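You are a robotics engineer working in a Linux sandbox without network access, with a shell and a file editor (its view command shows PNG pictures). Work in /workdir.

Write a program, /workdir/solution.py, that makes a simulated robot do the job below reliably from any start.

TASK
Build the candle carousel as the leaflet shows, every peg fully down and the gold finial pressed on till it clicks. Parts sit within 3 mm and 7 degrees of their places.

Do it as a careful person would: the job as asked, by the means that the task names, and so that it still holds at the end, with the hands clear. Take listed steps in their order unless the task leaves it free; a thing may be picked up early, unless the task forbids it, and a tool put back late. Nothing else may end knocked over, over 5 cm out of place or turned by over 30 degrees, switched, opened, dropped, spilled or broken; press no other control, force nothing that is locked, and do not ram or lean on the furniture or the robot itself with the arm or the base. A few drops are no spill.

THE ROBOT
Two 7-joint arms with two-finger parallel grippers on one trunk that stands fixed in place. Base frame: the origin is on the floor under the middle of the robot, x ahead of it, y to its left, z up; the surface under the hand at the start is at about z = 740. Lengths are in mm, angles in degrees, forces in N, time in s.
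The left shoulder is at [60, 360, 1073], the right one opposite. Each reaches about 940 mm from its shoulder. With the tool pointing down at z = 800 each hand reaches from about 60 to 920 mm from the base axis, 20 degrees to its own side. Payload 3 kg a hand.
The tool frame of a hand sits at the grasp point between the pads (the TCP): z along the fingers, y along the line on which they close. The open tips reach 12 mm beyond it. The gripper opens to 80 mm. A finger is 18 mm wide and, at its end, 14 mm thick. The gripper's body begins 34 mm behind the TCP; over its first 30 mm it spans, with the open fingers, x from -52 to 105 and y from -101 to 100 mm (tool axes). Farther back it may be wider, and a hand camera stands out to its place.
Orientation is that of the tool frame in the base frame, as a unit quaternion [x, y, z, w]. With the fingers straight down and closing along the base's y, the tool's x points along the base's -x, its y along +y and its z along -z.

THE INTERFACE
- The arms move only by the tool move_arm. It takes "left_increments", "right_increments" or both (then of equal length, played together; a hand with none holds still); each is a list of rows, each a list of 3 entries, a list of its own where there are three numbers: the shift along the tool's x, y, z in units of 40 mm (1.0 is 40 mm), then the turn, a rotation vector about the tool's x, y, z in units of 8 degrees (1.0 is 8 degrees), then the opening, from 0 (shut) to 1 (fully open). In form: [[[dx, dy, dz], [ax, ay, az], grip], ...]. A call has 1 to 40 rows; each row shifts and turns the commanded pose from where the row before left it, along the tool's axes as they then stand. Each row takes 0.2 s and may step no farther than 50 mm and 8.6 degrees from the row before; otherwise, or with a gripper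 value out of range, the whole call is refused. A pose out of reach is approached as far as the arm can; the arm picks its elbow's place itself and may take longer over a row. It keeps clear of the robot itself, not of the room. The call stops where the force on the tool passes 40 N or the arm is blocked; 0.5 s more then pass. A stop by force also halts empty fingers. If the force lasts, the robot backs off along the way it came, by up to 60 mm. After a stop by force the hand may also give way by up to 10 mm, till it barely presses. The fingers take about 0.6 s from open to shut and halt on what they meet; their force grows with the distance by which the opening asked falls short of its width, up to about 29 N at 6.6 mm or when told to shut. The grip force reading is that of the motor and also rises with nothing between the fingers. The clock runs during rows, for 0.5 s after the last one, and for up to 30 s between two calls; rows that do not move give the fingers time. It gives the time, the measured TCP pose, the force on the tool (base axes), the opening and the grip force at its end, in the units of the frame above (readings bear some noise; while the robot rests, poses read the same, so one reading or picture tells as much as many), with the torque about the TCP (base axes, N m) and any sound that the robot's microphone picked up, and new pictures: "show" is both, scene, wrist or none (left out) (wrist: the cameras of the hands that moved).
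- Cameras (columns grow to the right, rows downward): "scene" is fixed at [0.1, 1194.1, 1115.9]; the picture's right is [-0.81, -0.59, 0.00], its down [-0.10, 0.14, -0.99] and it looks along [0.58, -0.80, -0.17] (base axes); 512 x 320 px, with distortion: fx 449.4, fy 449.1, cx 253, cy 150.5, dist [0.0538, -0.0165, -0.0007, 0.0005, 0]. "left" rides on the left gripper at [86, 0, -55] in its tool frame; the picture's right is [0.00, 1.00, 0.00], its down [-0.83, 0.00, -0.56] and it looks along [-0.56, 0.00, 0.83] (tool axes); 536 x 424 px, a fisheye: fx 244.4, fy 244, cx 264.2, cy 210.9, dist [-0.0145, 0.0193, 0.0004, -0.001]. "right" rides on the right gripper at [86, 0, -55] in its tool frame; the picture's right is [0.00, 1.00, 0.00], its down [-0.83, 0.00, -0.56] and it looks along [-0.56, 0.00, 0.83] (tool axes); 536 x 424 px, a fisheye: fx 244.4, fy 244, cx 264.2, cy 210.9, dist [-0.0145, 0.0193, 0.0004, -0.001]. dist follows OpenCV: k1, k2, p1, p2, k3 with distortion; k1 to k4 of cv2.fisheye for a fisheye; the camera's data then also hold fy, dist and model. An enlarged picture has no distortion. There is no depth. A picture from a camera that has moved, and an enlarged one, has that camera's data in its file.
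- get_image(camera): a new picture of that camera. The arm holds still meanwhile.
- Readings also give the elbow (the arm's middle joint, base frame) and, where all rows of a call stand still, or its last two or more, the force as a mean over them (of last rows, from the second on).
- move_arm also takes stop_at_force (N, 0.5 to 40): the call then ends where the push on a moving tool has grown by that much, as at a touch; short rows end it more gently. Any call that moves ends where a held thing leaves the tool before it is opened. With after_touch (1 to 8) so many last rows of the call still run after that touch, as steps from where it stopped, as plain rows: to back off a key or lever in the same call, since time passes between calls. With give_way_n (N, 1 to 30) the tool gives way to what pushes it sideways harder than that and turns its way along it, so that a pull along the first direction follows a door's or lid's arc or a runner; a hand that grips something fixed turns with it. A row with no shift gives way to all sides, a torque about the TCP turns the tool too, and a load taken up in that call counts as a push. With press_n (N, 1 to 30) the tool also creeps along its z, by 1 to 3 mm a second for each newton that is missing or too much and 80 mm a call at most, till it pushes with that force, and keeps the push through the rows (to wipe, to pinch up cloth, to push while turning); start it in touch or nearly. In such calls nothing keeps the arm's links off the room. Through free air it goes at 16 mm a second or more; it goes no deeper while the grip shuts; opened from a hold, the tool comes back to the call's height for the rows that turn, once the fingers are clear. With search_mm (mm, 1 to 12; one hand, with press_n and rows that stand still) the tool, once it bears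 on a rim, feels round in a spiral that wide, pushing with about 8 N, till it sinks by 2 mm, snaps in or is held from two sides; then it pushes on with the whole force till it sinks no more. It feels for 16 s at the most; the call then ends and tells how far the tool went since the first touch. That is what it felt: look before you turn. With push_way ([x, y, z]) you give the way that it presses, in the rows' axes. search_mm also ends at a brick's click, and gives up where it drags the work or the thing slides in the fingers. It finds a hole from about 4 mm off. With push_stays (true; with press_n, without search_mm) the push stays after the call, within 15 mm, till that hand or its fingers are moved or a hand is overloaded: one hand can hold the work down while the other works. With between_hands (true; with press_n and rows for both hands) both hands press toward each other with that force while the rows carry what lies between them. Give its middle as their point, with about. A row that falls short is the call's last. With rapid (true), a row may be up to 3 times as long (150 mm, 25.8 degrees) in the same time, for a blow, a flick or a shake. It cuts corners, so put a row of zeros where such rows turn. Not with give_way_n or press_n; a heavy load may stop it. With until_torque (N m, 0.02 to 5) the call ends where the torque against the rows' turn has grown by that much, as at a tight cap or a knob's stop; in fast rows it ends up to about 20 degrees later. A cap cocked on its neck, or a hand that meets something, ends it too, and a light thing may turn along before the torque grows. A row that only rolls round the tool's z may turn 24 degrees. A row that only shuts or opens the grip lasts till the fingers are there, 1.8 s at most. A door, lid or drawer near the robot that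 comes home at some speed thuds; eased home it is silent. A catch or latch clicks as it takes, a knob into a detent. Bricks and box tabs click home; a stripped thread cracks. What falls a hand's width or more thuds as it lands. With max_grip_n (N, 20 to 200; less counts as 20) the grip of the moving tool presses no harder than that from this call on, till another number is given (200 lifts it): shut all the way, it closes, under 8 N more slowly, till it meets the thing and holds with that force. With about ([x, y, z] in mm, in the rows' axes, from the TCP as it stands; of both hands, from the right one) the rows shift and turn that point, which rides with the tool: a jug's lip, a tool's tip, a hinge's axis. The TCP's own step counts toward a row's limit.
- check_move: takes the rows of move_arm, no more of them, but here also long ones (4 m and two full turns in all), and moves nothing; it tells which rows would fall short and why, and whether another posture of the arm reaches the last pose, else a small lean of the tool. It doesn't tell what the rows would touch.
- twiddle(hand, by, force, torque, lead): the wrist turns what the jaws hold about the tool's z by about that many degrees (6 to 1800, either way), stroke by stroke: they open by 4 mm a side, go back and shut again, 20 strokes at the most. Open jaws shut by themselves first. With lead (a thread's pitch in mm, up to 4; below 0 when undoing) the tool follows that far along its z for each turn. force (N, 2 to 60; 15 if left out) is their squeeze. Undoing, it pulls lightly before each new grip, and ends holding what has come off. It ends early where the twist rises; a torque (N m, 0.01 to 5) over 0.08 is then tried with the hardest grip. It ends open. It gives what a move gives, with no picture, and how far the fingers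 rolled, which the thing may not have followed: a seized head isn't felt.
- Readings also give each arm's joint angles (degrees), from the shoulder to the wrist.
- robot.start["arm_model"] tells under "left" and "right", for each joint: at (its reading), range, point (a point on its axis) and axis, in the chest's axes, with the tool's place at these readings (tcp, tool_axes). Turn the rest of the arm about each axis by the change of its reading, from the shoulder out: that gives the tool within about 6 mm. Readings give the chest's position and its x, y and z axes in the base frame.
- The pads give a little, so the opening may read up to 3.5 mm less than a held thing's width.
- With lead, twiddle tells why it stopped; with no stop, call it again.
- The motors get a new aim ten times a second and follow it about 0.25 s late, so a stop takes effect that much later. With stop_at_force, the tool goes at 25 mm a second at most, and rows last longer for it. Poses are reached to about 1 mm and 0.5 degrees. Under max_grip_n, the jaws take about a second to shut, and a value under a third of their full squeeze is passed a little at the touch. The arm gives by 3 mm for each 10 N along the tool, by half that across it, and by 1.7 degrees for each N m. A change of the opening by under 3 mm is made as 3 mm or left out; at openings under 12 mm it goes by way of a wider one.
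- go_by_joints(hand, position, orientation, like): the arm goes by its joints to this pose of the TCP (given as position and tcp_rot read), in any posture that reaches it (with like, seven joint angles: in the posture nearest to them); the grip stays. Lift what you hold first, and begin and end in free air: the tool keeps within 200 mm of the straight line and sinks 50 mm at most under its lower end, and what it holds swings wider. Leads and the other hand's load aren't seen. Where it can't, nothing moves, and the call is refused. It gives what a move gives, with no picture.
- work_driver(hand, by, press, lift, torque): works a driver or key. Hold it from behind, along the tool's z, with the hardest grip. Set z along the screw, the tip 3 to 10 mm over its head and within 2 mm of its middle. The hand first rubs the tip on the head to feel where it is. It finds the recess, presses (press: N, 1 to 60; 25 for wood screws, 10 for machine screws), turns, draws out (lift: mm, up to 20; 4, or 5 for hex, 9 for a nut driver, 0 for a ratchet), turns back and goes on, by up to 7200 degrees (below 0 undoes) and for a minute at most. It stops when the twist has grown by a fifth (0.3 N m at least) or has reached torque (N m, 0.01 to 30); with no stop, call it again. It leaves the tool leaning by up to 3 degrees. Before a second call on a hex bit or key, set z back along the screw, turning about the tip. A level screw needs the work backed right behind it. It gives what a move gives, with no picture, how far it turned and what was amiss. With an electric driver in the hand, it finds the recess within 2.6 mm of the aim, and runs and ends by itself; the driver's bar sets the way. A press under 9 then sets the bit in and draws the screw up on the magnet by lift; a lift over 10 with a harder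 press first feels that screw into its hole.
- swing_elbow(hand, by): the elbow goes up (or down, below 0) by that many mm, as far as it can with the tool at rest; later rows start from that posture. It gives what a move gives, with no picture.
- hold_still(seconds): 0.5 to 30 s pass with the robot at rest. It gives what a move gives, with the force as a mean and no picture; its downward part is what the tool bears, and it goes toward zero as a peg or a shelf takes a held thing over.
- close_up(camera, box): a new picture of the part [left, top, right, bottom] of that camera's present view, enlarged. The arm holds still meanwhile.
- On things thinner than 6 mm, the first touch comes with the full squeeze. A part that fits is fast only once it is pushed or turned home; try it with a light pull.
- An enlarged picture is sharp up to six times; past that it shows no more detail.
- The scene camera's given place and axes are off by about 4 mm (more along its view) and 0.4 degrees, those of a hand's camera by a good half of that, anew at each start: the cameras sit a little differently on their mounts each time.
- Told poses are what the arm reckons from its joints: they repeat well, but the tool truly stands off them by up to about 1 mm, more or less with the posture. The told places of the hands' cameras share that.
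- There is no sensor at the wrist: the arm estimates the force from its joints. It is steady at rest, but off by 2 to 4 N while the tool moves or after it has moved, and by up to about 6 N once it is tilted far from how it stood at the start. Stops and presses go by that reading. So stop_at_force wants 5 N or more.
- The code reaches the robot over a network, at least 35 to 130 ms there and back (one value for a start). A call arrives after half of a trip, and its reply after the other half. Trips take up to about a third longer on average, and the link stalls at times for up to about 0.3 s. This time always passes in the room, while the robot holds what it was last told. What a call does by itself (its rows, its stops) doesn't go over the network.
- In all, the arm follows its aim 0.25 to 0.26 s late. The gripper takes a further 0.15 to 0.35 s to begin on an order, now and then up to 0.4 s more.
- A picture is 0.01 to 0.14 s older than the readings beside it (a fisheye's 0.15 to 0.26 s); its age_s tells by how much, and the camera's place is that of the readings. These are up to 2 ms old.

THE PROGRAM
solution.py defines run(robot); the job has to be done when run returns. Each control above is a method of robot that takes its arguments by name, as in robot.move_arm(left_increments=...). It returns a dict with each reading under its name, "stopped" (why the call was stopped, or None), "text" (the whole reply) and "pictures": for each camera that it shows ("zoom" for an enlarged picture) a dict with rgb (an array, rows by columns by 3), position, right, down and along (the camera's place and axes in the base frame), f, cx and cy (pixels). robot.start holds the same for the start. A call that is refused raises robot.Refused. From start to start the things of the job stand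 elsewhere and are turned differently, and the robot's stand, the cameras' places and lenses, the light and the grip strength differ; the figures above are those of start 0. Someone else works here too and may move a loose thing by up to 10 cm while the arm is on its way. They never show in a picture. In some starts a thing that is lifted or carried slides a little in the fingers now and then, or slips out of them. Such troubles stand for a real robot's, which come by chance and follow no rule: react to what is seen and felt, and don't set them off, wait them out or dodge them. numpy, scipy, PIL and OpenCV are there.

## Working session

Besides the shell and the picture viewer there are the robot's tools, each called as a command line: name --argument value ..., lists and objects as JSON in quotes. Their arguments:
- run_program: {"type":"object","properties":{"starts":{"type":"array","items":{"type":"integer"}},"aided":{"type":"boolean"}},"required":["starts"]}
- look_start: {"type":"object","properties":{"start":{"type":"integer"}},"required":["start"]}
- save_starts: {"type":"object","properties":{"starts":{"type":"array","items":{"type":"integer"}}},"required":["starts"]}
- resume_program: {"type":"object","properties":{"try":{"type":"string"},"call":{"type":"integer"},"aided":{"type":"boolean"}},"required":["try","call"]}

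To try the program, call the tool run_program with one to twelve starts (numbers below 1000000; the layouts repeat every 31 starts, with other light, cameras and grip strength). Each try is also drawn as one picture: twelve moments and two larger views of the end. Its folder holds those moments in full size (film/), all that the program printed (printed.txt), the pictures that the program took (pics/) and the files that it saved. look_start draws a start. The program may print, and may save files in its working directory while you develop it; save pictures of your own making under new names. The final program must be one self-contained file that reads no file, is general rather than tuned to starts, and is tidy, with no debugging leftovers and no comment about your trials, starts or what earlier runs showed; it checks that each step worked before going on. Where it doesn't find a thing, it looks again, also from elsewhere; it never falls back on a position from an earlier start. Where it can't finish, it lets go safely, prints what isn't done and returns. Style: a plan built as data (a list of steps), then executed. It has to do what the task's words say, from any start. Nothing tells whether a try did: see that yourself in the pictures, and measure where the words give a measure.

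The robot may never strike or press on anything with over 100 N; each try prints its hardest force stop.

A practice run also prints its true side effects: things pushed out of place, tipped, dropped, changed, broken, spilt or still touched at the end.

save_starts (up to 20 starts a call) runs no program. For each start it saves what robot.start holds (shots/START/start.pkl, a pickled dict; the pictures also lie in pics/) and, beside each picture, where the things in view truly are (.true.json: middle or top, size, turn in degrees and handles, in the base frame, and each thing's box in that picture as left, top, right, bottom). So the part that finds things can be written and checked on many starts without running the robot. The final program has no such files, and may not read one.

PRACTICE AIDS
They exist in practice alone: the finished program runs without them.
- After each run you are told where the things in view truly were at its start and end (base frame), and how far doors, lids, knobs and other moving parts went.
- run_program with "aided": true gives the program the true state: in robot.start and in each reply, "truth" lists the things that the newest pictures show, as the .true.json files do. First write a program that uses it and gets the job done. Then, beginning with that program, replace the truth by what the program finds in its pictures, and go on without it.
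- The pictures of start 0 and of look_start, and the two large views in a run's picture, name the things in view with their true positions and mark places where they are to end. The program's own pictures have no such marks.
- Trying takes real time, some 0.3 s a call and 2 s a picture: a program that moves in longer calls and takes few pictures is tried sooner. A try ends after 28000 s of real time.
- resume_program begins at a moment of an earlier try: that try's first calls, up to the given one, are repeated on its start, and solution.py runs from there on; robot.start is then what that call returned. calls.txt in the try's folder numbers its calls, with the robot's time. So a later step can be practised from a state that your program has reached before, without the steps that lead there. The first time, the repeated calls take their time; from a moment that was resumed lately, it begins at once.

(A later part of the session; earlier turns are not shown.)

```bash
cd /workdir && cat src/f_arm* src/g_kinds*
```

```text
# ---------------------------------------------------------------- the arms

UPPER_ARM, FOREARM, WRIST_OFFSET, HAND_LENGTH = 326.6, 392.8, 88, 207
LONGEST = 714    # the distance from shoulder to wrist that is not to be passed


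class Trouble(Exception):
    """A step did not go as it should."""


def across(v, axis):
    return v - axis * np.sum(v * axis, -1, keepdims=True)


class Arm:
    """One arm: its reach, its moves, its fingers and its camera."""

    def __init__(self, robot, side):
        self.robot, self.side, self.reading = robot, side, robot.start
        self.sign = 1 if side == 'left' else -1
        chest = pose(np.transpose(robot.start['chest axes']), robot.start['chest position'])
        self.shoulder = carry(chest, robot.start['arm_model'][side]['point'][0])
        self.home = shift(620, 540 * self.sign, 1140) @ DOWN
        self.lens, self.mount, self.opening = robot.start['pictures'][side], MOUNT, self.width()
        self.aim = self.told()               # the pose that the arm has last been told to hold
        self.load, self.hold = None, None    # the thing in the fingers, and the grip on it
        self.trying, self.failures = None, []    # the pose that it is working toward, and those that came to nothing
        self.heard = ''

    def read(self, name):
        return np.array(self.reading[f'{self.side}_{name}'], float)

    def told(self):
        return pose(Rotation.from_quat(self.read('tcp_rot')).as_matrix(), self.read('position'))

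    def width(self):
        return float(self.read('width'))

    # Reach

    def wrist(self, T):
        """With the elbow up: the place of the wrist, and the way from there along the forearm."""
        z = T[..., :3, 2]
        back = T[..., :3, 3] - HAND_LENGTH * z
        forearm = self.shoulder - back
        for _ in range(3):
            inward = self.shoulder - back - WRIST_OFFSET * unit(across(forearm, z))
            span = norm(inward, axis=-1, keepdims=True)
            rise = np.arccos(np.clip((FOREARM ** 2 + span ** 2 - UPPER_ARM ** 2) / (2 * FOREARM * span), -1, 1)) + 0.2
            forearm = np.cos(rise) * unit(inward) + np.sin(rise) * unit(across(UP, unit(inward)))
        return self.shoulder - inward, forearm

    def posture(self, T):
        """The wrist's distance from the shoulder, its bend, and the winding of the last joint."""
        wrist, forearm = self.wrist(T)
        x, y = np.sum(forearm * T[..., :3, 0], -1), np.sum(forearm * T[..., :3, 1], -1)
        winding = wrap(np.degrees(np.arctan2(y, x)) + 45 * self.sign) - 45 * self.sign
        return norm(wrist - self.shoulder, axis=-1), angle(-forearm, T[..., :3, 2]), winding

    def plain_joints(self, T):
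        """The joint angles for a pose with the elbow straight up."""
        (wrist, forearm), (span, bend, winding) = self.wrist(T), self.posture(T)
        out, under = wrist - self.shoulder, unit(across(-UP, forearm))
        cosines = [(UPPER_ARM ** 2 + b ** 2 - c ** 2) / (2 * UPPER_ARM * b) for b, c in ((span, FOREARM), (FOREARM, span))]
        at_shoulder, at_elbow = np.degrees(np.arccos(np.clip(cosines, -1, 1)))
        sweep, roll = np.degrees(np.arctan2([out[1], T[:3, 2] @ np.cross(under, forearm)], [out[0], T[:3, 2] @ under]))
        return np.array([-self.sign * sweep, angle(out, UP) - at_shoulder - 14.6, 0, 206.7 - at_elbow,
                         -self.sign * roll, bend, self.sign * winding])

    def wound_up(self):
        return np.abs(self.read('joint angles') - self.plain_joints(self.aim))[[0, 2]].max() > 55

    def strain(self, T, lenient=False):
        """How near the poses are to the arm's limits; infinite beyond them."""
        span, bend, winding = self.posture(T)
        nearness = np.stack([(span - LONGEST) / 50 + 1, (400 - span) / 110, (50 - bend) / 35, (bend - 115) / 35,
                             (np.abs(winding + 45 * self.sign) - 100) / 55])
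        return np.where(nearness.max(0) < 1 + 0.08 * lenient, 1.5 * np.sum(np.maximum(nearness, 0) ** 2, 0), np.inf)

    def drawn_in(self, T):
        """The poses, drawn toward the shoulder where the arm is too short for them."""
        inward = self.shoulder - self.wrist(T)[0]
        return pose(at=unit(inward) * np.maximum(norm(inward, axis=-1, keepdims=True) - LONGEST - 2, 0)) @ T

    # Moves

    def split(self, T):
        """A pose as position, lean and a yaw that is counted the way the last joint winds."""
        lean, out = swing(-UP, T[:3, 2]), T[:3, 3] - self.shoulder
        near = np.degrees(np.arctan2(out[1], out[0])) + self.posture(T)[2]
        return np.array([*T[:3, 3], *lean, near + wrap(heading(spin(-lean) @ T @ DOWN) - near)])

    def line(self, start, end, pace=45.0):
        """Poses from start to end, a row's length apart."""
        a, b = self.split(start), self.split(end)
        if apart(start, end)[1] < 20:
            b[6] = a[6] + wrap(b[6] - a[6])
        count = int(np.ceil(max(norm((b - a)[:3]) / pace, norm((b - a)[3:]) / min(pace, 7.5), 1)))
        v = a + (b - a) * np.linspace(0, 1, count + 1)[1:, None]
        return pose(at=v[:, :3]) @ spin(v[:, 3:6]) @ turn('z', v[:, 6]) @ DOWN

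    def path(self, stops, pace=45.0):
        return np.concatenate([self.line(a, b, pace) for a, b in zip([self.aim, *stops], stops)])

    def rows(self, path):
        steps = inv(np.concatenate([[self.aim], path[:-1]])) @ path
        grip = float(np.clip(self.opening / 80, 0, 1))
        rows = [[(step[:3, 3] / 40).tolist(), (rotation_of(step) / 8).tolist(), grip] for step in steps]
        return {f'{self.side}_increments': rows}

    def reaches(self, *stops):
        path = self.path(stops)
        reply = self.robot.check_move(**self.rows(path[::-1 - (len(path) - 1) // 40][::-1]))
        if 'fall short' in reply['text']: LOG.append(('   ' + reply['text'][:260], 0, stops[-1], 'reach'))  #DEV
        return 'fall short' not in reply['text']

    def note(self, reply, T):
        """Takes in the reply to a move to T; tells whether the tool got there."""
        self.reading, self.heard = reply, self.heard + str(reply.get('heard', ''))
        miss = inv(T) @ self.told()
        arrived = not reply['stopped'] and norm(miss[:3, 3]) < 5 and norm(rotation_of(miss)) < 4
        self.aim = T @ pose(at=miss[:3, 3] / 4) @ spin(rotation_of(miss) / 4) if arrived else self.told()
        if self.load and self.width() < max(0.4 * self.hold['width'], self.hold['width'] - 12):
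            self.load.state, self.load.T, self.load = 'lost', self.told(), None
            raise Trouble(f'a part slipped out of the {self.side} hand')
        return arrived

    def go(self, *stops, pace=45.0, **options):
        """Moves through the poses; tells whether it got to the last one."""
        path = self.path(stops, pace)
        parts = [path[first:first + 40] for first in range(0, len(path), 40)]
        return all(self.note(self.robot.move_arm(**self.rows(part), **options), part[-1]) for part in parts)

    def swing_to(self, T):
        """Goes to a pose by the joints, in a plain elbow-up posture; tells whether it got there."""
        try:
            reply = self.robot.go_by_joints(hand=self.side, position=T[:3, 3].tolist(), like=self.plain_joints(T).tolist(),
                                            orientation=Rotation.from_matrix(T[:3, :3]).as_quat().tolist())
        except self.robot.Refused:
            return False
        arrived = self.note(reply, T)
        self.aim = self.told()
        return arrived

    def lift_elbow(self):
        return self.note(self.robot.swing_elbow(hand=self.side, by=200), self.aim)

    def lower(self, level, force, pace=2.0):
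        """Goes straight down to a level, or till it bears on something with that force; gives the level it got to."""
        for _ in range(4):
            before = self.told()[2, 3]
            if self.go(raised(self.aim, level - self.aim[2, 3]), pace=pace, stop_at_force=force):
                break
            if before - self.told()[2, 3] < 0.8:
                break
        return self.told()[2, 3]

    def fingers(self, opening):
        self.opening = opening
        self.go(self.aim)

    def points(self):
        """Points all over the hand and what it holds, in the tool's axes."""
        load = [carry(inv(self.hold['held']), self.load.kind.points[::4])] if self.load else []
        return np.vstack([hand_points(round(self.width())), *load])

    # The camera

    def seen(self, picture):
        tool = camera_pose(picture) @ inv(MOUNT)
        return View(picture, tool @ self.mount, place_planes(tool, hand_shape(round(self.width())).solids), tool)

    def view(self):
        return self.seen(self.robot.get_image(camera=self.side)['pictures'][self.side])

    def zoom(self, points):
        """An enlarged picture that takes in the points."""
        wide = View(self.lens, self.told() @ self.mount)
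        uv = np.clip(wide.project(points), 0, wide.size)
        middle, half = (uv.min(0) + uv.max(0)) / 2, np.maximum(np.ptp(uv, axis=0) / 2, 30)
        box = np.clip([middle - half, middle + half + 1], 0, wide.size).astype(int).ravel().tolist()
        return self.seen(self.robot.close_up(camera=self.side, box=box)['pictures']['zoom'])

    def view_load(self):
        return self.zoom(carry(self.told() @ inv(self.hold['held']), self.load.kind.points))

    def station(self, centre, distance):
        """A pose from which the camera looks down on a point, past the fingers."""
        stands = pose(at=centre) @ turn('y', np.arange(15, -45, -5)) @ DOWN
        stands = stands @ shift(*(distance * np.array([0.31, 0, -0.95]) - MOUNT[:3, 3]))
        return self.drawn_in(stands[np.argmin(np.minimum(self.strain(stands), 9) + 0.07 * np.arange(len(stands)))])

    def calibrate(self):
        """Finds how the camera truly sits, from the finger pads in its picture, if they show well."""
        self.fingers(44)
        width = self.width()
        pads, view = pads_shape(width), self.zoom(carry(self.told(), corners((-14, 14), (-38, 38), (-12, 14))))
        view.hand = NOTHING
        T = polish(pads, view.tool, [view], (4, 3, 2, 1, 0.5), (4, 4, 4, 0.01, 0.01, 0.01))
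        T = fit(pads, T, [view], (0.6, 0.4, 0.2, 0.15, 0.15), (4, 4, 4, 0.1, 0.1, 0.15))
        self.fingers(80)
        LOG.append(('pads', rate(pads, T[None], [view], 0.25)[0], inv(view.tool) @ T, 'calibrate'))  #DEV
        if rate(pads, T[None], [view], 0.25)[0] > 0.6:
            self.mount = inv(T) @ view.T

    def sheet(self, centre, half):
        """A sharp picture of the square of table round a point."""
        quarters = [corners((-15 * i, half * i), (-15 * j, half * j), (0,)) for i in (-1, 1) for j in (-1, 1)]
        tiles = quarters if half > 150 else [np.vstack(quarters)]
        return mosaic(self.view(), [self.zoom(centre + tile) for tile in tiles], centre, half, 0.6)


# ---------------------------------------------------------------- the kinds of things

FREE, FLAT = (6, 6, 6, 20, 20, 20), (6, 6, 0.3, 0.2, 0.2, 10)


@dataclass(eq=False)
class Kind:
    """What all things of one sort share."""
    name: str
    shape: Shape
    count: int
    fold: int            # it looks the same after 1 / fold of a turn; 0 for a round thing
    key: tuple           # a point in it and that point's ink, to tell where to search
    rests: np.ndarray    # the ways it comes to rest
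    pitch: float = 3.0   # the search's step
    slack: tuple = FREE
    yaws: float = 360    # the range of headings that is searched

    @cached_property
    def points(self):
        return np.vstack([self.shape.skin[:, :3], self.shape.edges[:, :3]])

    @cached_property
    def radius(self):
        return norm(self.points - self.shape.middle, axis=1).max()

    @cached_property
    def resting(self):
        """Its poses on a surface at height 0, with the key point over the origin."""
        poses = []
        for rest in self.rests:
            points, key = carry(rest, self.points), carry(rest, self.key[:3])
            span = self.yaws if abs(rest[2, 2]) < 0.999 or self.fold == 1 else 360 / self.fold if self.fold else 1
            step = np.degrees(1.7 * self.pitch / norm((points - key)[:, :2], axis=1).max())
            yaws = turn('z', np.arange(-span / 2, span / 2, step))
            poses.append(yaws @ shift(-key[0], -key[1], -points[:, 2].min()) @ rest)
        return np.concatenate(poses)


def tipped(*degrees, axis='y'):
    return turn(axis, np.array(degrees, float))


LEAFLET = Kind('leaflet', leaflet_shape(), 1, 1, (30, 0, 55, WHITE), tipped(0), 12, FLAT, 50)
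LEFT_TRAY = Kind('left tray', left_tray_shape(), 1, 1, (-30, 20, 8, WOOD), tipped(0), 12, FLAT)
RIGHT_TRAY = Kind('right tray', right_tray_shape(), 1, 1, (0, -20, 8, WOOD), tipped(0), 12, FLAT)
PLINTH = Kind('plinth', plinth_shape(), 1, 3, (60, 35, 20, WOOD), tipped(0), 6, FLAT)
TURNTABLE = Kind('turntable', turntable_shape(), 1, 3, (0, 0, 25, GREEN), tipped(0, 18, 110), 6)
SNOWMAN = Kind('snowman', snowman_shape(), 3, 0, (0, 0, 22, WHITE), tipped(0, 68, 94))
PILLAR = Kind('pillar', pillar_shape(), 3, 0, (0, 0, 52, RED), tipped(0, 90))
CANDLE = Kind('candle', candle_shape(), 3, 0, (0, 0, 35, WHITE), tipped(0, 90))
CANOPY = Kind('canopy', canopy_shape(), 1, 3, (0, 0, 8, WOOD), tipped(0), 5)
HUB = Kind('hub', hub_shape(), 1, 6, (0, 0, 12, RED), tipped(0, 14, 90, 162), 4)
FINIAL = Kind('finial', finial_shape(), 1, 0, (0, 0, 24, GOLD), tipped(0, 84))
VANE = Kind('vane', vane_shape(), 6, 1, (50, 0, 5, WOOD),
            tipped(8, -5, 3, 0, -7, -6) @ tipped(-31, -81, 158, 131, 90, -125, axis='x'), 4.5)
FITTINGS = LEAFLET, LEFT_TRAY, RIGHT_TRAY, PLINTH
PARTS = TURNTABLE, HUB, PILLAR, CANOPY, FINIAL, SNOWMAN, CANDLE, VANE

# Where the trays hold parts, and how well a picture must bear out that one is there.
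HOLDERS = {TURNTABLE: (LEFT_TRAY, product(shift(85, 66, 9), round_about(12)[:4]), 0.4),
           PILLAR: (LEFT_TRAY, shift([-115, -60, -5], 90, 9), 0.15),
           CANOPY: (LEFT_TRAY, shift([5], -52, 16), 0.4),
           CANDLE: (RIGHT_TRAY, shift([-115, -65, -15], -60, 8.5), 0.2),
           VANE: (RIGHT_TRAY, shift(np.arange(-125, 126, 50), 110, 23.6) @ turn('z', -90) @ turn('y', 3), 0.38)}
```

```bash
cd /workdir && cat src/h_scene* src/i_grips*
```

```text
# ---------------------------------------------------------------- what is where

TABLE = 740.0
CORNER, CELLS = np.array([250, -900]), np.array([1000, 1800])


@dataclass(eq=False)
class Thing:
    kind: Kind
    T: np.ndarray
    state: str = 'loose'    # or 'held', 'built' or 'lost'
    base: 'Thing' = None    # what it has been set into
    layings: int = 0        # how often it has been laid down for a new grip

    @property
    def middle(self):
        return carry(self.T, self.kind.shape.middle)

    @property
    def points(self):
        return carry(self.T, self.kind.points)

    def rests_on(self, other):
        return self is other or (self.base is not None and self.base.rests_on(other))


def cells(points):
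    """The points' places in a map of the table, one cell to the millimetre."""
    return tuple(np.moveaxis(np.clip(points[..., :2] - CORNER, 0, CELLS - 1).astype(int), -1, 0))


def disc(radius):
    return cv2.getStructuringElement(cv2.MORPH_ELLIPSE, (2 * int(radius) + 1,) * 2)


def relief(things):
    """The map of the height of whatever is uppermost."""
    heights = np.full(CELLS, TABLE, np.float32)
    for thing in things:
        points = thing.points
        np.maximum.at(heights, cells(points), points[:, 2])
    return cv2.morphologyEx(heights, cv2.MORPH_CLOSE, np.ones((5, 5), np.uint8))


def solids_of(things, near, within=120):
    close = [t for t in things if norm((t.middle - near)[:2]) < t.kind.radius + within]
    return np.concatenate([NOTHING] + [place_planes(t.T, t.kind.shape.solids) for t in close])


def surfaced(kind, T, eye, others):
    """The pose, brought toward the eye if it is sunk into the table or a tray."""
    points, floor = carry(T, kind.points), TABLE
    for tray in others:
        if tray.kind in (LEFT_TRAY, RIGHT_TRAY) and kind not in FITTINGS:
            floor = floor + 8 * (np.abs(carry(inv(tray.T), points)[:, :2]) < (146, 126)).all(1)
    way = eye - points.mean(0)
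    return pose(at=way / max(way[2], 0.5 * norm(way)) * max(0, (floor - 1 - points[:, 2]).max())) @ T


def refine(kind, T, views, others, spread, slack):
    """How well the pictures bear out the best pose near T, and that pose."""
    solids = solids_of(others, carry(T, kind.shape.middle))
    T = polish(kind.shape, T, views, spread * 0.7 ** np.arange(1 + np.log(0.75 / spread) // np.log(0.7)), slack, solids)
    T = fit(kind.shape, T, views, (1.0, 0.6), np.array(slack) / 3, solids)
    shown = max(view.visible(carry(T, kind.points[::9]), solids).mean() for view in views)
    score = rate(kind.shape, T[None], views, 0.8, solids, 300)[0] * min(1, shown / 0.6) * (1 - 0.2 * (T[2, 2] < -0.4))
    return score, surfaced(kind, T, np.mean([view.eye for view in views], 0), others)


def distinct(kind, poses, count):
    """The first so many of the poses that differ from each other."""
    chosen, marks = [], kind.points[::len(kind.points) // 8] * ((1, 1, 1) if kind.fold else (0, 0, 1))
    for T in poses:
        if all(norm(carry(T, marks) - carry(other, marks), axis=1).mean() > 2 * kind.pitch for other in chosen):
            chosen.append(T)
        if len(chosen) == count:
            break
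    return chosen


class Scene:
    """The table and the things that have been found on it."""

    def __init__(self):
        self.things, self.table = [], np.ones(CELLS, np.uint8)
        self.ghosts = []    # finds that a closer look did not bear out

    def all(self, *kinds, state=None):
        return [t for t in self.things if t.kind in kinds and state in (None, t.state)]

    def but(self, *things):
        return [t for t in self.things if t not in things and t.state in ('loose', 'built')]

    def move(self, thing, T):
        """Gives a thing a new pose; what is built on it goes along."""
        change = T @ inv(thing.T)
        for other in self.things:
            if other.rests_on(thing):
                other.T = change @ other.T

    def forget(self, things):
        self.things = [t for t in self.things if t not in things]

    def find_table(self, views):
        """Marks the table's top: the outline round its blue."""
        points = np.dstack([*(np.indices(CELLS // 2) * 2 + CORNER[:, None, None] + 1), np.full(CELLS // 2, TABLE)])
        blue = sum(view.look_up(view.paint, BLUE, points) * view.holds(view.project(points)) for view in views)
        blue = cv2.morphologyEx(cv2.morphologyEx(np.uint8(blue > 0.6), cv2.MORPH_OPEN, disc(4)), cv2.MORPH_CLOSE, disc(20))
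        _, labels, stats, _ = cv2.connectedComponentsWithStats(blue)
        large = np.uint8((stats[labels, 4] > 0.2 * stats[1:, 4].max()) & (labels > 0))
        self.table = cv2.fillConvexPoly(self.table * 0, 2 * cv2.convexHull(cv2.findNonZero(large)), 1)

    def guesses(self, kind, views, things):
        """The resting poses of a kind that the pictures bear out best."""
        spots = np.mgrid[0:CELLS[0]:kind.pitch, 0:CELLS[1]:kind.pitch].reshape(2, -1).T + CORNER
        spots = spots[cv2.dilate(self.table, disc(8))[cells(spots)] > 0]
        floor = relief([t for t in things if (t.kind in FITTINGS or t.base) and kind not in FITTINGS])[cells(spots)]
        spots = np.column_stack([spots, floor])[floor < TABLE + 40]
        likely = np.zeros(len(spots), bool)
        for height in np.unique(carry(kind.resting, kind.key[:3])[:, 2].round()):
            keys = spots + height * UP
            for view in views:
                paint = view.look_up(view.paint, kind.key[3], keys + prism(ring(8, 5), 0, 0)[:5, None]).max(0)
                keep = view.holds(view.project(keys)) & (paint > 0.5) & ~likely
                for thing in things:
                    keep[keep] = ~hidden(keys[keep] + 6 * UP, view.eye, place_planes(thing.T, thing.kind.shape.solids))
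                likely |= keep
        spots, found = spots[likely], []
        block = np.unique(spots[:, :2] // (40 * kind.pitch), axis=0, return_inverse=True)[1]
        for i in np.unique(block):
            group = spots[block == i]
            group = group[np.argsort(norm(group - group.mean(0), axis=1))]
            for rest in kind.resting:
                poses = pose(at=group) @ rest
                score = rate(kind.shape, poses, views, 0.6 * kind.pitch, count=60) * (1 - 0.2 * (rest[2, 2] < -0.4))
                found.append((score.max(), poses[score.argmax()]))
        return [T for _, T in sorted(found, key=lambda pair: -pair[0])]

    def is_taken(self, kind, T):
        """Whether the pose is off the table, runs into something or is that of a thing that is known already."""
        others = [t for t in self.but() if (t.kind in FITTINGS) == (kind in FITTINGS)]
        solids, points = solids_of(others, carry(T, kind.shape.middle), kind.radius), carry(T, kind.shape.skin[::7, :3])
        gap = depths(solids, points).min(0, initial=99)
        twins = [t for t in others + self.ghosts if t.kind is kind and norm(t.middle - points.mean(0)) < 40]
        return ((gap < 2).mean() > 0.3 or (gap < -3).mean() > 0.04 or self.table[cells(points)].mean() < 0.45
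                or any((cKDTree(t.points[:, :2]).query(points[:, :2])[0] < 3).mean() > 0.7 for t in twins))

    def accept(self, kind, poses, views, spread, slack, least):
        """Refines the poses and keeps the best as things."""
        rated = [refine(kind, T, views, self.but(), spread, slack) for T in poses]
        for score, T in sorted(rated, key=lambda pair: -pair[0]):
            if not self.is_taken(kind, T): LOG.append((kind.name, score, T, len(self.all(kind)) < kind.count and score > least))  #DEV
            if score > least and len(self.all(kind)) < kind.count and not self.is_taken(kind, T):
                self.things.append(Thing(kind, T))

    def correct(self, thing, poses, views, least=0.2):
        """Moves a tray or the plinth to the best fit near some poses; tells whether the pictures bear that out."""
        score, T = max((refine(thing.kind, T, views, self.but(thing), 3, FLAT) for T in poses), key=lambda pair: pair[0])
        LOG.append((thing.kind.name, score, T, 'correct'))  #DEV
        if score > least:
            likes = T @ round_about(thing.kind.fold)
            self.move(thing, likes[apart(likes, thing.T)[1].argmin()])
        return score > least

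    def follow(self, thing, views):
        """Checks that a tray or the plinth is still in its place, and finds it again if it is not."""
        if not self.correct(thing, [thing.T], views, 0.3):
            others = [t for t in self.but() if not t.rests_on(thing)]
            self.correct(thing, distinct(thing.kind, self.guesses(thing.kind, views, others)[:400], 12), views, 0.3)

    def review(self, thing, views):
        """Corrects a thing's pose from close pictures; tells whether it is there."""
        kind, others = thing.kind, self.but(thing)
        score, thing.T = refine(kind, thing.T, views, others, 2, FREE)
        LOG.append((kind.name, score, thing.T, 'review'))  #DEV
        if score < 0.45 or (kind is VANE and thing.T[2, 2] < 0.99):
            guesses = [T for T in self.guesses(kind, views, others) if norm(carry(T, kind.shape.middle) - thing.middle) < 30]
            rated = [refine(kind, T, views, others, kind.pitch, FREE) for T in distinct(kind, guesses, 10)]
            score, thing.T = max(rated + [(score, thing.T)], key=lambda pair: pair[0])
            LOG.append((kind.name, score, thing.T, 'again'))  #DEV
        thing.T = fit(kind.shape, thing.T, views, (0.5, 0.3), FREE, solids_of(others, thing.middle))
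        return score > 0.38

    def search(self, kind, views, least=0.27):
        """Adds the things of a kind that are still missing and that the pictures show; tells if all are known."""
        if len(self.all(kind)) == kind.count:
            return True
        tray, holders, enough = HOLDERS.get(kind, (None, (), 0))
        self.accept(kind, [t.T @ holder for t in self.all(tray) for holder in holders], views, 1.5, FLAT, enough)
        missing = kind.count - len(self.all(kind))
        if missing:
            guesses = (T for T in self.guesses(kind, views, self.but())[:400] if not self.is_taken(kind, T))
            self.accept(kind, distinct(kind, guesses, 8 + 8 * missing), views, kind.pitch, kind.slack, least)
        return len(self.all(kind)) == kind.count
LOG=[]  #DEV


# ---------------------------------------------------------------- ways to hold the parts

# The tool's pose in the part's axes as the fingers begin to close, and once the part has come to rest in them.
GRIP = np.dtype([('tool', float, (4, 4)), ('held', float, (4, 4)), ('width', int), ('opening', int), ('cost', float),
                 ('firm', bool)])
FLIPS = round_about(2)
ANY, STEEP = np.arange(-90, 91, 15), np.arange(-45, 46, 15)


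def across_axis(height, width, fold=0, cost=0.0, pitches=ANY, backs=(0, 3, 6), frame=SAME):
    """Grips across a turned part's axis; pitched ones are also drawn back from it, for a part that lies."""
    frames = turn('z', np.arange(0, 360 / fold if fold else 1, 15)) @ shift(z=height) @ frame
    return [(tool, tool, width, width + 10, cost + (back / 7) ** 2, True)
            for pitch in pitches for back in (backs if abs(pitch) >= 30 else backs[:1])
            for tool in frames @ shift(back * np.sign(pitch)) @ turn('y', pitch) @ DOWN @ shift(z=-2)]


def across_bar(frames, width, cost=0.0, rolls=(0,), backs=(0, 3, 6), pitches=STEEP, skews=(0,), firm=True):
    """Grips that close along a frame's y and come from its z; rolled or skewed ones turn the bar square as they close."""
    grips = []
    for pitch, back, roll, skew in combinations(pitches, backs, rolls, skews):
        tails = shift(z=back) @ turn('y', pitch) @ DOWN @ shift(z=-2) @ FLIPS
        opening = width + (10 if firm else 7) + (7 if width < 3 else 0) + min(abs(roll), 20) // 4 + abs(skew) // 3
        price = cost + (back / 7) ** 2 + min(abs(roll) / 13, 1.8) ** 2 + (skew / 18) ** 2
        grips += [(tool, held, width, opening, price, firm)
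                  for tool, held in zip(product(frames, turn('x', roll), turn('z', skew), tails), product(frames, tails))]
    return grips


def by_tenon():
    """Grips on the two ends of a vane's tenon, with the inner finger just clear of the bar."""
    grips = []
    for pitch in ANY:
        c, s = np.cos(np.radians(pitch)), abs(np.sin(np.radians(pitch)))
        tcp = shift(np.sign(pitch) * max(0, 12 * s - 9 * c - 2.5), 0, 1.5 + 12 * c + 9 * s)
        tools = turn('x', 180) @ turn('z', 90) @ tcp @ turn('y', pitch) @ DOWN @ FLIPS
        grips += [(tool, tool, 10, 20, 1.5, False) for tool in tools]
    return grips


def pinches(heights, width, cost=0.0, backs=(3, 6)):
    """Rough grips on a round part that lies: shallow, skewed or off the middle of the pads."""
    return across_bar(shift(z=heights) @ turn('y', 90), width, cost, backs=backs, skews=(0, -15, 15, -30, 30), firm=False)


def families(kind):
    """The grips on a kind of part that are tried first."""
    if kind is VANE:
        blade = shift(86, 0, 4.7) @ tipped(-60, 120, axis='x') @ shift(z=9)
        sides = shift(20, 0, 5) @ tipped(90, -90, 180, axis='x')
        return (sum((across_bar(shift(x, 0, 5), 9, (x - 13) / 12, (0, -8, 8, -16, 16, -22, 22)) for x in (13, 18, 23)), [])
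                + across_bar(sides, 10, 0.5, (0, -8, 8, -16, 16), (3, 6), (-30, -15, 0, 15, 30))
                + across_bar(blade, 2, 0, (0, -10, 10, -20, 20, -28, 28), (0, 3), (-30, 0, 30), firm=False) + by_tenon())
    return {PLINTH: across_bar(turn('z', 60) @ shift(74, 0, 35) @ round_about(24)[:12], 21, backs=(0,)),
            TURNTABLE: across_axis(122, 6, 3, 0.3, STEEP, (0,)) + across_axis(70, 12, 3, 0, ANY, (0,)),
            SNOWMAN: across_axis(42, 19) + across_axis(22, 23, cost=0.5),
            PILLAR: across_axis(85, 17) + across_axis(52, 17, cost=0.2),
            CANDLE: across_axis(43, 13) + across_axis(50, 13, cost=0.4) + across_axis(30, 13, cost=0.3),
            CANOPY: across_bar(shift(44, 0, 6), 25, backs=(0, 3)),
            HUB: across_axis(15, 56, 6, backs=(0,)) + across_axis(9, 56, 6, 1, STEEP, (0,), DOWN),
            FINIAL: across_axis(25, 20)}[kind]


def rough_families(kind):
    """The grips that only serve to get a part out of an awkward place."""
    if kind is VANE:
        bar = product(shift([1, 9, 17, 25, 33], 0, 5), tipped(0, 90, -90, 180, axis='x'))
        options = {'backs': (5, 8.5), 'pitches': (-40, -20, 0, 20, 40), 'firm': False}
        return (across_bar(bar, 10, 0, (0, -15, 15, -30, 30, 45), skews=(0, -20, 20), **options)
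                + across_bar(shift(z=-1) @ tipped(90, -90, axis='x'), 22, 0, (0, -15, 15), **options))
    ends = across_bar(shift(z=30) @ turn('x', 90), 60, 2, backs=(3, 6), firm=False)
    return {SNOWMAN: pinches([15, 21], 23) + pinches([38, 44], 19, 0.3) + pinches([61], 12, 0.6) + pinches([0], 6, 1, (0, 2)) + ends,
            FINIAL: pinches([20, 25, 30], 20) + pinches([2], 15, 1),
            PILLAR: pinches([18, 52, 86], 17), CANDLE: pinches([12, 28, 44], 13)}.get(kind, [])


@cache
def grips_of(kind, rough=False):
    """The grips on a kind of part in which only the pads touch it."""
    grips = np.array(rough_families(kind) if rough else families(kind), GRIP)
    held, first, index = unique_holds(grips)
    clear = []
    for T, width in zip(held, grips['width'][first].tolist()):
        gaps = depths(np.concatenate([hand_shape(width).solids, CAMERA.solids]), carry(inv(T), kind.points[::3])).min(1)
        clear.append(gaps[:4].min() > -0.7 and gaps[4:].min() > 4)
    return grips[np.array(clear, bool)[index]]


def unique_holds(grips):
    """The different ways in which the grips end up, the first grip of each, and which one each grip has."""
    held, first, index = np.unique(grips['held'].round(3) + 0.0, axis=0, return_index=True, return_inverse=True)
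    return held, first, index.ravel()


def likenesses(kind):
    """The turns after which a part looks the same."""
    return round_about(kind.fold or 24)


def levelled(kind, T):
    """The same pose; a round part's is turned about its axis so that its y is level."""
    return T if kind.fold else T @ turn('z', np.degrees(np.arctan2(T[2, 1], T[2, 0])))
```

```bash
cd /workdir && cat src/j_plan* src/k_work*
```

```text
# ---------------------------------------------------------------- the plan

@dataclass(eq=False)
class Step:
    """One line of the leaflet: the parts of a kind go into their seats in a base."""
    kind: Kind
    base: Kind
    seats: np.ndarray    # the parts' poses in the base's axes
    depth: float         # how far a part goes in
    knob: tuple          # the point of a part on which to press it home
    gap: float = 20      # the height over the hole from which the camera sees both
    clicks: bool = False


def in_ring(radius, count, start, z):
    return round_about(count, start) @ shift(radius, 0, z)


PLAN = [Step(TURNTABLE, PLINTH, in_ring(0, 1, 0, 8), 12, (0, 0, 140), gap=45),
        Step(SNOWMAN, TURNTABLE, in_ring(30, 3, 60, 15), 10, (0, 0, 60)),
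        Step(PILLAR, PLINTH, in_ring(68, 3, 0, 8), 12, (0, 0, 104)),
        Step(CANDLE, PLINTH, in_ring(74, 3, 60, 20), 13, (0, 0, 58)),
        Step(CANOPY, PLINTH, in_ring(0, 1, 0, 100), 48, (32, 0, 8), gap=30),
        Step(HUB, PLINTH, in_ring(0, 1, 30, 130), 18, (0, 0, 33), gap=45),
        Step(FINIAL, HUB, in_ring(0, 1, 0, 24), 9, (0, 0, 42), clicks=True),
        Step(VANE, HUB, in_ring(19, 6, 0, 24), 12, (7, 0, 10))]


def step_of(thing):
    return next(step for step in PLAN if step.kind is thing.kind)


def seats_of(scene, step):
    """The seats of a step in the base frame, upright."""
    base = scene.all(step.base)[0]
    return pose(at=(base.T @ step.seats)[:, :3, 3]) @ turn('z', heading(base.T) + heading(step.seats))


def free_seats(scene, step):
    built = scene.all(step.kind, state='built')
    return np.array([T for T in seats_of(scene, step) if all(norm((T - t.T)[:3, 3]) > 9 for t in built)])


# ---------------------------------------------------------------- choosing a grasp

APPROACH = 22    # how far the fingers come in along their own line


class Room:
    """The space that the things leave for a hand that comes from above; a lenient room asks for less margin."""

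    def __init__(self, things, lenient=False):
        self.lenient, maps = lenient, [relief(things)]
        for growth in (1, 2, 3, 4, 5):
            maps.append(cv2.dilate(maps[-1], disc(growth)))
        self.maps = np.stack(maps)

    def rise(self, poses, points, level=-1):
        """How far the poses must rise for the points to pass over everything."""
        P = carry(poses, points)
        return (self.maps[level][cells(P)] - P[..., 2]).max()

    def crowding(self, poses, points):
        """A cost for how near the hand's points come to things; infinite where they would touch."""
        P, body = carry(poses.astype(np.float32), points.astype(np.float32)), points[:, 2] < -33
        (i, j), cost = cells(P), np.zeros(len(poses))
        for level, price in ((3, 0.3), (2, 1.0), (1, 3.0), (0, np.inf)) if self.lenient else ((3, 0.3), (2, 1.0), (1, np.inf)):
            margin = np.where(body, 1 + 3 * level, 0.8 * level - 0.1 - (level == 0))
            cost[(self.maps[level + 2 * body, i, j] + margin > P[..., 2]).any(1)] = price
        return cost

    def cost(self, arm, poses, grips, cost, around=None):
        """Adds to a cost that of each pose (one row for each grip); the hand is to come in from a way back, around."""
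        tilt = angle(poses[..., :3, 2], -UP)
        cost = np.where(tilt < 91 + 5 * self.lenient, cost + 0.6 * (tilt / 45) ** 2, np.inf)
        todo = np.isfinite(cost)
        cost[todo] += self.arm_cost(arm, poses[todo])
        for width, opening in np.unique(grips[['width', 'opening']]).tolist():
            closed, opened = hand_points(width), hand_points(opening)
            checks = [(self, 0, opened[opened[:, 2] > 5]), (self, 0, closed[closed[:, 2] > -33]), (self, 0, opened)]
            for room, back, points in checks + [(around, APPROACH, opened)] * bool(around):
                todo = np.isfinite(cost) & ((grips['width'] == width) & (grips['opening'] == opening))[:, None]
                batches = np.array_split(poses[todo] @ shift(z=-back), 1 + todo.sum() // 200)
                cost[todo] += np.concatenate([room.crowding(batch, points) for batch in batches]) * 0.7
        return cost

    def arm_cost(self, arm, poses):
        """A cost for the arm's strain and for earlier failures at the poses; infinite where it would touch things."""
        cost = np.maximum(arm.strain(poses, self.lenient), arm.strain(raised(poses, 50), self.lenient))
        for failure in arm.failures:
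            cost += 3 * (norm((poses - failure)[:, :3] / (0.4, 0.4, 0.4, 25), axis=(1, 2)) < 1)
        wrist, forearm = arm.wrist(poses)
        rim = np.vstack([prism(ring(65, 12), -45, -45)[:12], prism(ring(30, 6), -75, -75)[:6]])
        for centre in (wrist[:, None], (wrist + 120 * forearm)[:, None]):
            cost[(self.maps[-1 - self.lenient][cells(centre + rim)] > (centre + rim)[..., 2] + 5 * self.lenient).any(1)] = np.inf
        return cost


@dataclass(eq=False)
class Grasp:
    thing: Thing
    arm: Arm
    grip: np.void
    tool: np.ndarray
    seat: np.ndarray    # the seat that it is meant for


def hands_clear(between, first, second):
    """Whether one hand keeps clear of another at each of some poses in that other's axes."""
    clear = np.ones(len(between), bool)
    for fingers, gap in ((True, 6), (False, 18)):
        tree = cKDTree(first[(first[:, 2] > -33) == fingers])
        for back in (0, 20, 45):
            distance = tree.query(carry(between[clear] @ shift(z=-back), second), distance_upper_bound=35)[0]
            clear[clear] = (distance > gap + 12 * (second[:, 2] < -33)).all(1)
    return clear


def blindness(step, grip):
    """A cost for how badly the camera sees the mouth of the hole past the part and the fingers."""
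    mouth, camera = (step.kind.points[:, 2].min() - step.gap) * UP, grip['held'] @ MOUNT
    solids = np.concatenate([step.kind.shape.solids, place_planes(grip['held'], hand_shape(int(grip['width'])).solids)])
    sight = camera[:3, 3] - mouth
    slope = angle(sight, UP)
    unseen = hidden(mouth[None], camera[:3, 3], solids)[0] or angle(-sight, camera[:3, 2]) > 45
    return 4 * unseen + ((slope - np.clip(slope, 30, 75)) / 15) ** 2


TURNINGS = product(spin(np.array([(x, y, 0) for x in range(-90, 91, 15) for y in range(-45, 46, 15)])), round_about(24), DOWN)
HANDING, DETOUR, NEVER = 6, 9, 30    # the costs of handing a vane over, of any other change of grip, and of no way


class Planner:
    """Weighs the ways to take the parts of a step and to set them in."""

    def __init__(self, scene, arms, step):
        self.scene, self.arms, self.step, self.room = scene, arms, step, Room(scene.but())
        self.grips, self.seats, self.turns = grips_of(step.kind), free_seats(scene, step), likenesses(step.kind)

    def least(self, room, arm, poses, grips, name, cost, around=None):
        """For each grip and pose of the part, the least cost of the hand there, and the part's likeness for it."""
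        tools = product(poses, self.turns)[None] @ grips[name][:, None]
        cost = room.cost(arm, tools, grips, cost[:, None], around).reshape(len(grips), len(poses), -1)
        return cost.min(2), poses @ self.turns[cost.argmin(2)]

    def settings(self, room, arm, grips):
        """For each grip and free seat, the least cost of setting the part in, and the part's pose then."""
        own = np.array([blindness(self.step, grip) if grip['firm'] else np.inf for grip in grips])
        cost, poses = self.least(room, arm, self.seats, grips, 'held', own)
        return np.where(cost < 11 + 6 * room.lenient, cost, np.inf), poses

    @cached_property
    def direct(self):
        """For each arm, grip and free seat, the cost of setting the part in at once."""
        _, first, index = unique_holds(self.grips)
        return np.array([self.settings(self.room, arm, self.grips[first])[0][index] for arm in self.arms])

    @cached_property
    def onward(self):
        """The same, if the grip may be changed on the way."""
        best = np.minimum(self.direct.min(1, keepdims=True), 10)
        handed = np.where(self.grips['firm'], np.inf, HANDING)[:, None] + best[::-1]
        return np.minimum(np.minimum(self.direct, handed), DETOUR + best.min(0))

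    def takings(self, thing, grips, last):
        """For each arm and grip, the least cost of taking the thing, and the tool's pose then."""
        others, T = self.scene.but(thing), levelled(thing.kind, thing.T)[None]
        room, around = Room(others), Room(others + [thing])
        cost, poses = zip(*[self.least(room, arm, T, grips, 'tool', grips['cost'], around) for arm in self.arms])
        cost, tools = np.array(cost)[..., 0], np.array(poses)[:, :, 0] @ grips['tool']
        if last:
            cost += np.minimum(apart(last.tool, tools)[1] / 40, 1.5)
            cost[int(last.arm is self.arms[0])] += 1.5
        return cost, tools

    def choose(self, things, last=None):
        """The best grasp that leaves good seats for the other things; it keeps near the last one, if given."""
        detour, seen = self.onward.max((0, 1)), last and last.thing
        for grips, onward in ((self.grips, self.onward), (None, detour)):
            grips = grips_of(self.step.kind, True) if grips is None else grips
            if not len(grips):
                break
            taking, tools = map(np.array, zip(*[self.takings(thing, grips, last) for thing in things]))
            total = taking[..., None] + onward + (2 * (apart(self.seats, last.seat)[0] > 9) if last else 0)
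            best = np.minimum(total.min((1, 2)), NEVER + self.onward.min((0, 1)))
            t, s = min(zip(*linear_sum_assignment(best ** 2)), key=lambda pair: best[pair] - 4 * (things[pair[0]] is seen))
            a, g = np.unravel_index(total[t, ..., s].argmin(), taking[t].shape)
            if np.isfinite(total[t, a, g, s]):
                return Grasp(things[t], self.arms[a], grips[g], tools[t, a, g], self.seats[s])
        return None

    def seat_for(self, arm, wanted):
        """The pose in which to set in the part that is held, in the wanted seat if that can be done."""
        (cost,), (poses,) = self.settings(Room(self.scene.but(), True), arm, arm.hold[None])
        return poses[np.argmin(cost + 4 * (apart(poses, wanted)[0] > 9))] if np.isfinite(cost.min()) else None

    def handover(self, giver):
        """The giver's pose and the other hand's grip for passing a part on, if that brings it nearer to its seat."""
        a = int(giver is self.arms[0])
        square = np.isclose(self.grips['tool'], self.grips['held']).all((1, 2)) & self.grips['firm']
        onward = (self.direct if giver.hold['firm'] else self.onward)[a].min(1)
        cost = np.where(square, onward + self.grips['cost'], np.inf)
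        own = np.vstack([hand_points(int(giver.hold[name])) for name in ('width', 'opening')])
        plinth = self.scene.all(PLINTH)[0].T[:3, 3]
        meetings = shift(plinth[0], plinth[1] - np.copysign(170, plinth[1] - giver.load.T[1, 3]), 1030) @ TURNINGS
        best = np.inf, None
        for g in np.argsort(cost)[:np.isfinite(cost).sum()]:
            if cost[g] + 1 > best[0]:
                break
            taken = self.grips[[g] * len(self.turns)]
            taken['tool'] = taken['held'] = self.turns @ taken['tool']
            between = inv(giver.hold['held']) @ taken['tool']
            for k in np.flatnonzero(hands_clear(between, own, hand_points(int(self.grips[g]['opening'])))):
                tools = meetings @ between[k]
                facing = unit(tools[:, :3, 2] - meetings[:, :3, 2])[:, 1] * giver.sign
                total = cost[g] + 4 * (1 - facing) + np.where((facing > 0.6) & (tools[:, 2, 2] < 0.1), 0, np.inf)
                for arm, poses in ((giver, meetings), (self.arms[a], tools)):
                    total += np.maximum(arm.strain(poses), arm.strain(poses @ shift(z=-100))) + (1 + poses[:, 2, 2]) ** 2
                if total.min() < best[0]:
                    best = total.min(), (meetings[total.argmin()], taken[k])
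        return best[1]

    def spots(self, arm, count=3):
        """Flat places within easy reach, well away from anything tall."""
        heights, radius = self.room.maps[1], self.step.kind.radius
        level = (cv2.morphologyEx(heights, cv2.MORPH_GRADIENT, np.ones((3, 3))) < 1) & (heights < TABLE + 10)
        flat = cv2.distanceTransform(np.uint8(level) & cv2.erode(self.scene.table, disc(30)), cv2.DIST_L2, 5)
        tall = (heights > TABLE + 35) | (relief(self.scene.all(PLINTH)) > TABLE)
        free = cv2.distanceTransform(np.uint8(~tall), cv2.DIST_L2, 5)
        places = np.mgrid[0:CELLS[0]:10, 0:CELLS[1]:10].reshape(2, -1).T + CORNER
        at = cells(places)
        merit = (np.minimum(flat[at], radius + 30) + 0.3 * np.minimum(free[at], 150)
                 - 0.2 * np.maximum(norm(places - arm.shoulder[:2], axis=1) - 600, 0) - 1000 * (flat[at] < 0.8 * radius))
        spots = []
        while len(spots) < count and merit.max() > -500:
            spots.append([*places[merit.argmax()], heights[at][merit.argmax()]])
            merit[norm(places - spots[-1][:2], axis=1) < 90] = -1000
        return np.reshape(spots, (-1, 3))

    def laying(self, arm, final=False, anyhow=False):
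        """The pose in which to lay down the part that is held; if final, the next grip must be fit for setting it in."""
        kind = self.step.kind
        rests = kind.rests[-1:] if kind.fold == 0 else kind.rests
        if anyhow:
            rests = (DOWN @ inv(pose(arm.hold['held'][:3, :3])))[None]
        middles, lows = carry(rests, kind.shape.middle), carry(rests, kind.points)[..., 2].min(1)
        poses = product(pose(at=self.spots(arm)), round_about(8), shift(-middles[:, 0], -middles[:, 1], -lows) @ rests)
        drops = np.array([1, 5, 10])
        (now,), (turned,) = self.least(self.room, arm, product(shift(z=drops), poses), arm.hold[None], 'held', np.zeros(1))
        now = now.reshape(len(drops), -1) + drops[:, None] / 4
        can = np.flatnonzero(np.isfinite(now.min(0)))
        if not len(can):
            return None if final or anyhow else self.laying(arm, anyhow=True)
        later = np.full(len(can), float(NEVER))
        for hand, onward in zip(self.arms, (self.direct if final else self.onward).min(2)):
            useful = onward < DETOUR + self.direct.min()
            if useful.any():
                cost = self.grips['cost'][useful] + onward[useful]
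                later = np.minimum(later, self.least(self.room, hand, poses[can], self.grips[useful], 'tool', cost)[0].min(0))
        k = np.argmin(later + now.min(0)[can])
        if final and later[k] > DETOUR + self.direct.min():
            return None
        return turned.reshape(len(drops), -1, 4, 4)[now[:, can[k]].argmin(), can[k]]


# ---------------------------------------------------------------- getting about and finding things

HIGH = 1090    # a height at which a hand and its load clear everything


class Surveyor:
    """The two arms as they move over the table and look at it."""

    def __init__(self, robot):
        self.scene, self.arms = Scene(), [Arm(robot, 'left'), Arm(robot, 'right')]

    def other(self, arm):
        return self.arms[arm is self.arms[0]]

    def holder(self):
        return next((arm for arm in self.arms if arm.load), None)

    def route(self, arm, start, end):
        """Stops that lead up from a pose, across over everything, and down to another."""
        ends = np.array([start, end])
        ends[:, 2, 3] = ends[:, 2, 3].max()
        rise = max(0, Room(self.scene.but()).rise(arm.line(*ends, 20), arm.points()) + 20)
        first, second = arm.drawn_in(raised(ends, rise))
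        return first, first, second, second, end, end

    def unwind(self, arm, T):
        """Goes up and then by the joints, in a plain posture, to high over a pose."""
        arm.go(arm.drawn_in(raised(arm.aim, max(0, HIGH - arm.aim[2, 3]))))
        over = arm.drawn_in(raised(T, max(0, HIGH - T[2, 3])))
        if not arm.swing_to(over):
            arm.go(arm.home)
            arm.swing_to(arm.home) or arm.lift_elbow() and arm.swing_to(arm.home)
            arm.swing_to(over)

    def fly(self, arm, T):
        """Takes the hand to a pose, over everything."""
        if arm.wound_up() or not arm.reaches(*self.route(arm, arm.aim, T)):
            self.unwind(arm, T)
            if not arm.reaches(*self.route(arm, arm.aim, T)):
                raise Trouble(f'the {arm.side} hand cannot reach its place')
        if not arm.go(*self.route(arm, arm.aim, T)):
            raise Trouble(f'the {arm.side} hand did not get to its place')

    def park(self, arm):
        if apart(arm.aim, arm.home)[0] > 20:
            self.fly(arm, arm.home)

    def travel(self, arm, T):
        """Takes the hand to a pose, by the short way if it is near and there is room."""
        distance, turning = apart(arm.aim, T)
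        if distance < 60 and turning < 10 and Room(self.scene.but()).rise(arm.line(arm.aim, T, 10), arm.points(), 2) < 0:
            if arm.go(T, T, T, pace=30):
                return
        self.park(self.other(arm))
        self.fly(arm, T)

    def look(self, arm, T, region):
        """Two close pictures of a region: from beside a pose, then from the pose or as near above it as there is room."""
        room = Room(self.scene.but())
        asides = pose(at=np.outer((1, -1), 38 * unit(across(T[:3, 1], UP)))) @ T
        rises = np.array([max(0, room.rise(arm.line(P, T, 10), arm.points(), 3) + 4, room.rise(P, arm.points(), 3) + 4)
                          for P in asides])
        side = np.argmin(rises / 20 + np.minimum(arm.strain(asides), 9))
        self.travel(arm, arm.drawn_in(raised(asides[side], rises[side])))
        views = [arm.zoom(region)]
        T = raised(T, max(0, room.rise(T, arm.points(), 3) + 4))
        over = raised(T, arm.aim[2, 3] - T[2, 3])
        if not arm.go(*[over] * int(rises[side] > 0), T, T, T, pace=30):
            raise Trouble(f'the {arm.side} hand did not get to its place')
        return views + [arm.zoom(region)]

    def sheets(self, centre, half, attempt=0, count=2):
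        """Sharp pictures of the square of table round a point; each attempt takes them from other places."""
        arm, views = self.holder() or self.arms[int(centre[1] < 0)], []
        centre = np.array([*centre[:2], TABLE + 8])
        for side in (1, -1)[:count]:
            aside = carry(turn('z', 50 * attempt), (0, 100 * side * arm.sign, 0))
            self.travel(arm, arm.station(centre + aside, 390))
            views.append(arm.sheet(centre, half))
        return views

    def overview(self, attempt):
        """Finds the table, the trays, the plinth and the leaflet from high above."""
        views = []
        for arm in self.arms:
            station = arm.station(np.array([700 - 50 * attempt, (250 + 40 * attempt) * arm.sign, TABLE]), 460)
            arm.go(raised(arm.aim, max(0, HIGH - arm.aim[2, 3])), station)
            if arm.mount is MOUNT:
                arm.calibrate()
            views.append(mosaic(arm.view(), [], np.array([700, 270 * arm.sign, TABLE + 8]), 540, 1.5))
        self.scene.find_table(views)
        return all([self.scene.search(kind, views, 0.15) for kind in FITTINGS])

    def survey(self):
        """Finds everything on the table."""
        scene = self.scene
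        any(self.overview(attempt) and all(arm.mount is not MOUNT for arm in self.arms) for attempt in range(3))
        boards = sorted(scene.all(LEFT_TRAY, RIGHT_TRAY), key=lambda t: t.T[1, 3])
        if len(boards) < 2 or not scene.all(PLINTH):
            raise Trouble('the trays and the plinth were not found')
        sheets = []
        for tray, board in zip((RIGHT_TRAY, LEFT_TRAY), boards):
            sheets.append(self.sheets(board.T[:3, 3], 250))
            board.kind = tray
            scene.correct(board, product(board.T, FLIPS), sheets[-1])
            for kind in PARTS:
                if (kind in (TURNTABLE, PILLAR, CANOPY, SNOWMAN)) == (tray is LEFT_TRAY):
                    scene.search(kind, sheets[-1])
        (plinth,) = scene.all(PLINTH)
        sheets.append(self.sheets(plinth.T[:3, 3], 150, count=1))
        scene.correct(plinth, product(plinth.T, round_about(12)[:4]), sheets[-1])
        for kind in PARTS:
            if not any(scene.search(kind, views) for views in sheets):
                self.look_for(kind)

    def scan(self, centre, attempt):
        """Looks over the table round a point, for things that have gone from there and for things that are missing."""
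        scene, views = self.scene, self.sheets(centre, 250, attempt)
        for thing in scene.all(LEFT_TRAY, RIGHT_TRAY, PLINTH):
            if norm((thing.middle - centre)[:2]) < 200:
                scene.follow(thing, views)
        near = [t for t in scene.all(*PARTS, state='loose') if np.abs(t.middle - centre)[:2].max() < 220]
        scene.forget([t for t in near if refine(t.kind, t.T, views, scene.but(t), 1.5, FREE)[0] < 0.3])
        for kind in PARTS:
            scene.search(kind, views)

    def look_for(self, kind):
        """Looks for the missing things of a kind: where they were lost, then all over the table; tells if all are known."""
        scene, lost = self.scene, self.scene.all(kind, state='lost')
        scene.forget(lost)
        trays = [t.middle for t in sorted(scene.all(LEFT_TRAY, RIGHT_TRAY), key=lambda t: t.T[1, 3])]
        places = [t.middle for t in lost] + trays[::-1 if kind in (TURNTABLE, PILLAR, CANOPY, SNOWMAN) else 1]
        plinth = scene.all(PLINTH)[0].middle
        places += [plinth * (0, 1, 1) + (trays[0][0] - 40, y, 0) for y in (0, 520, -520)]
        for attempt, centre in enumerate(places[:1] * len(lost) + places):
            if len(scene.all(kind)) < kind.count:
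                self.scan(centre, attempt + len(scene.ghosts) + 1)
        if len(scene.all(kind)) < kind.count:
            scene.ghosts.clear()
        return len(scene.all(kind)) == kind.count
```

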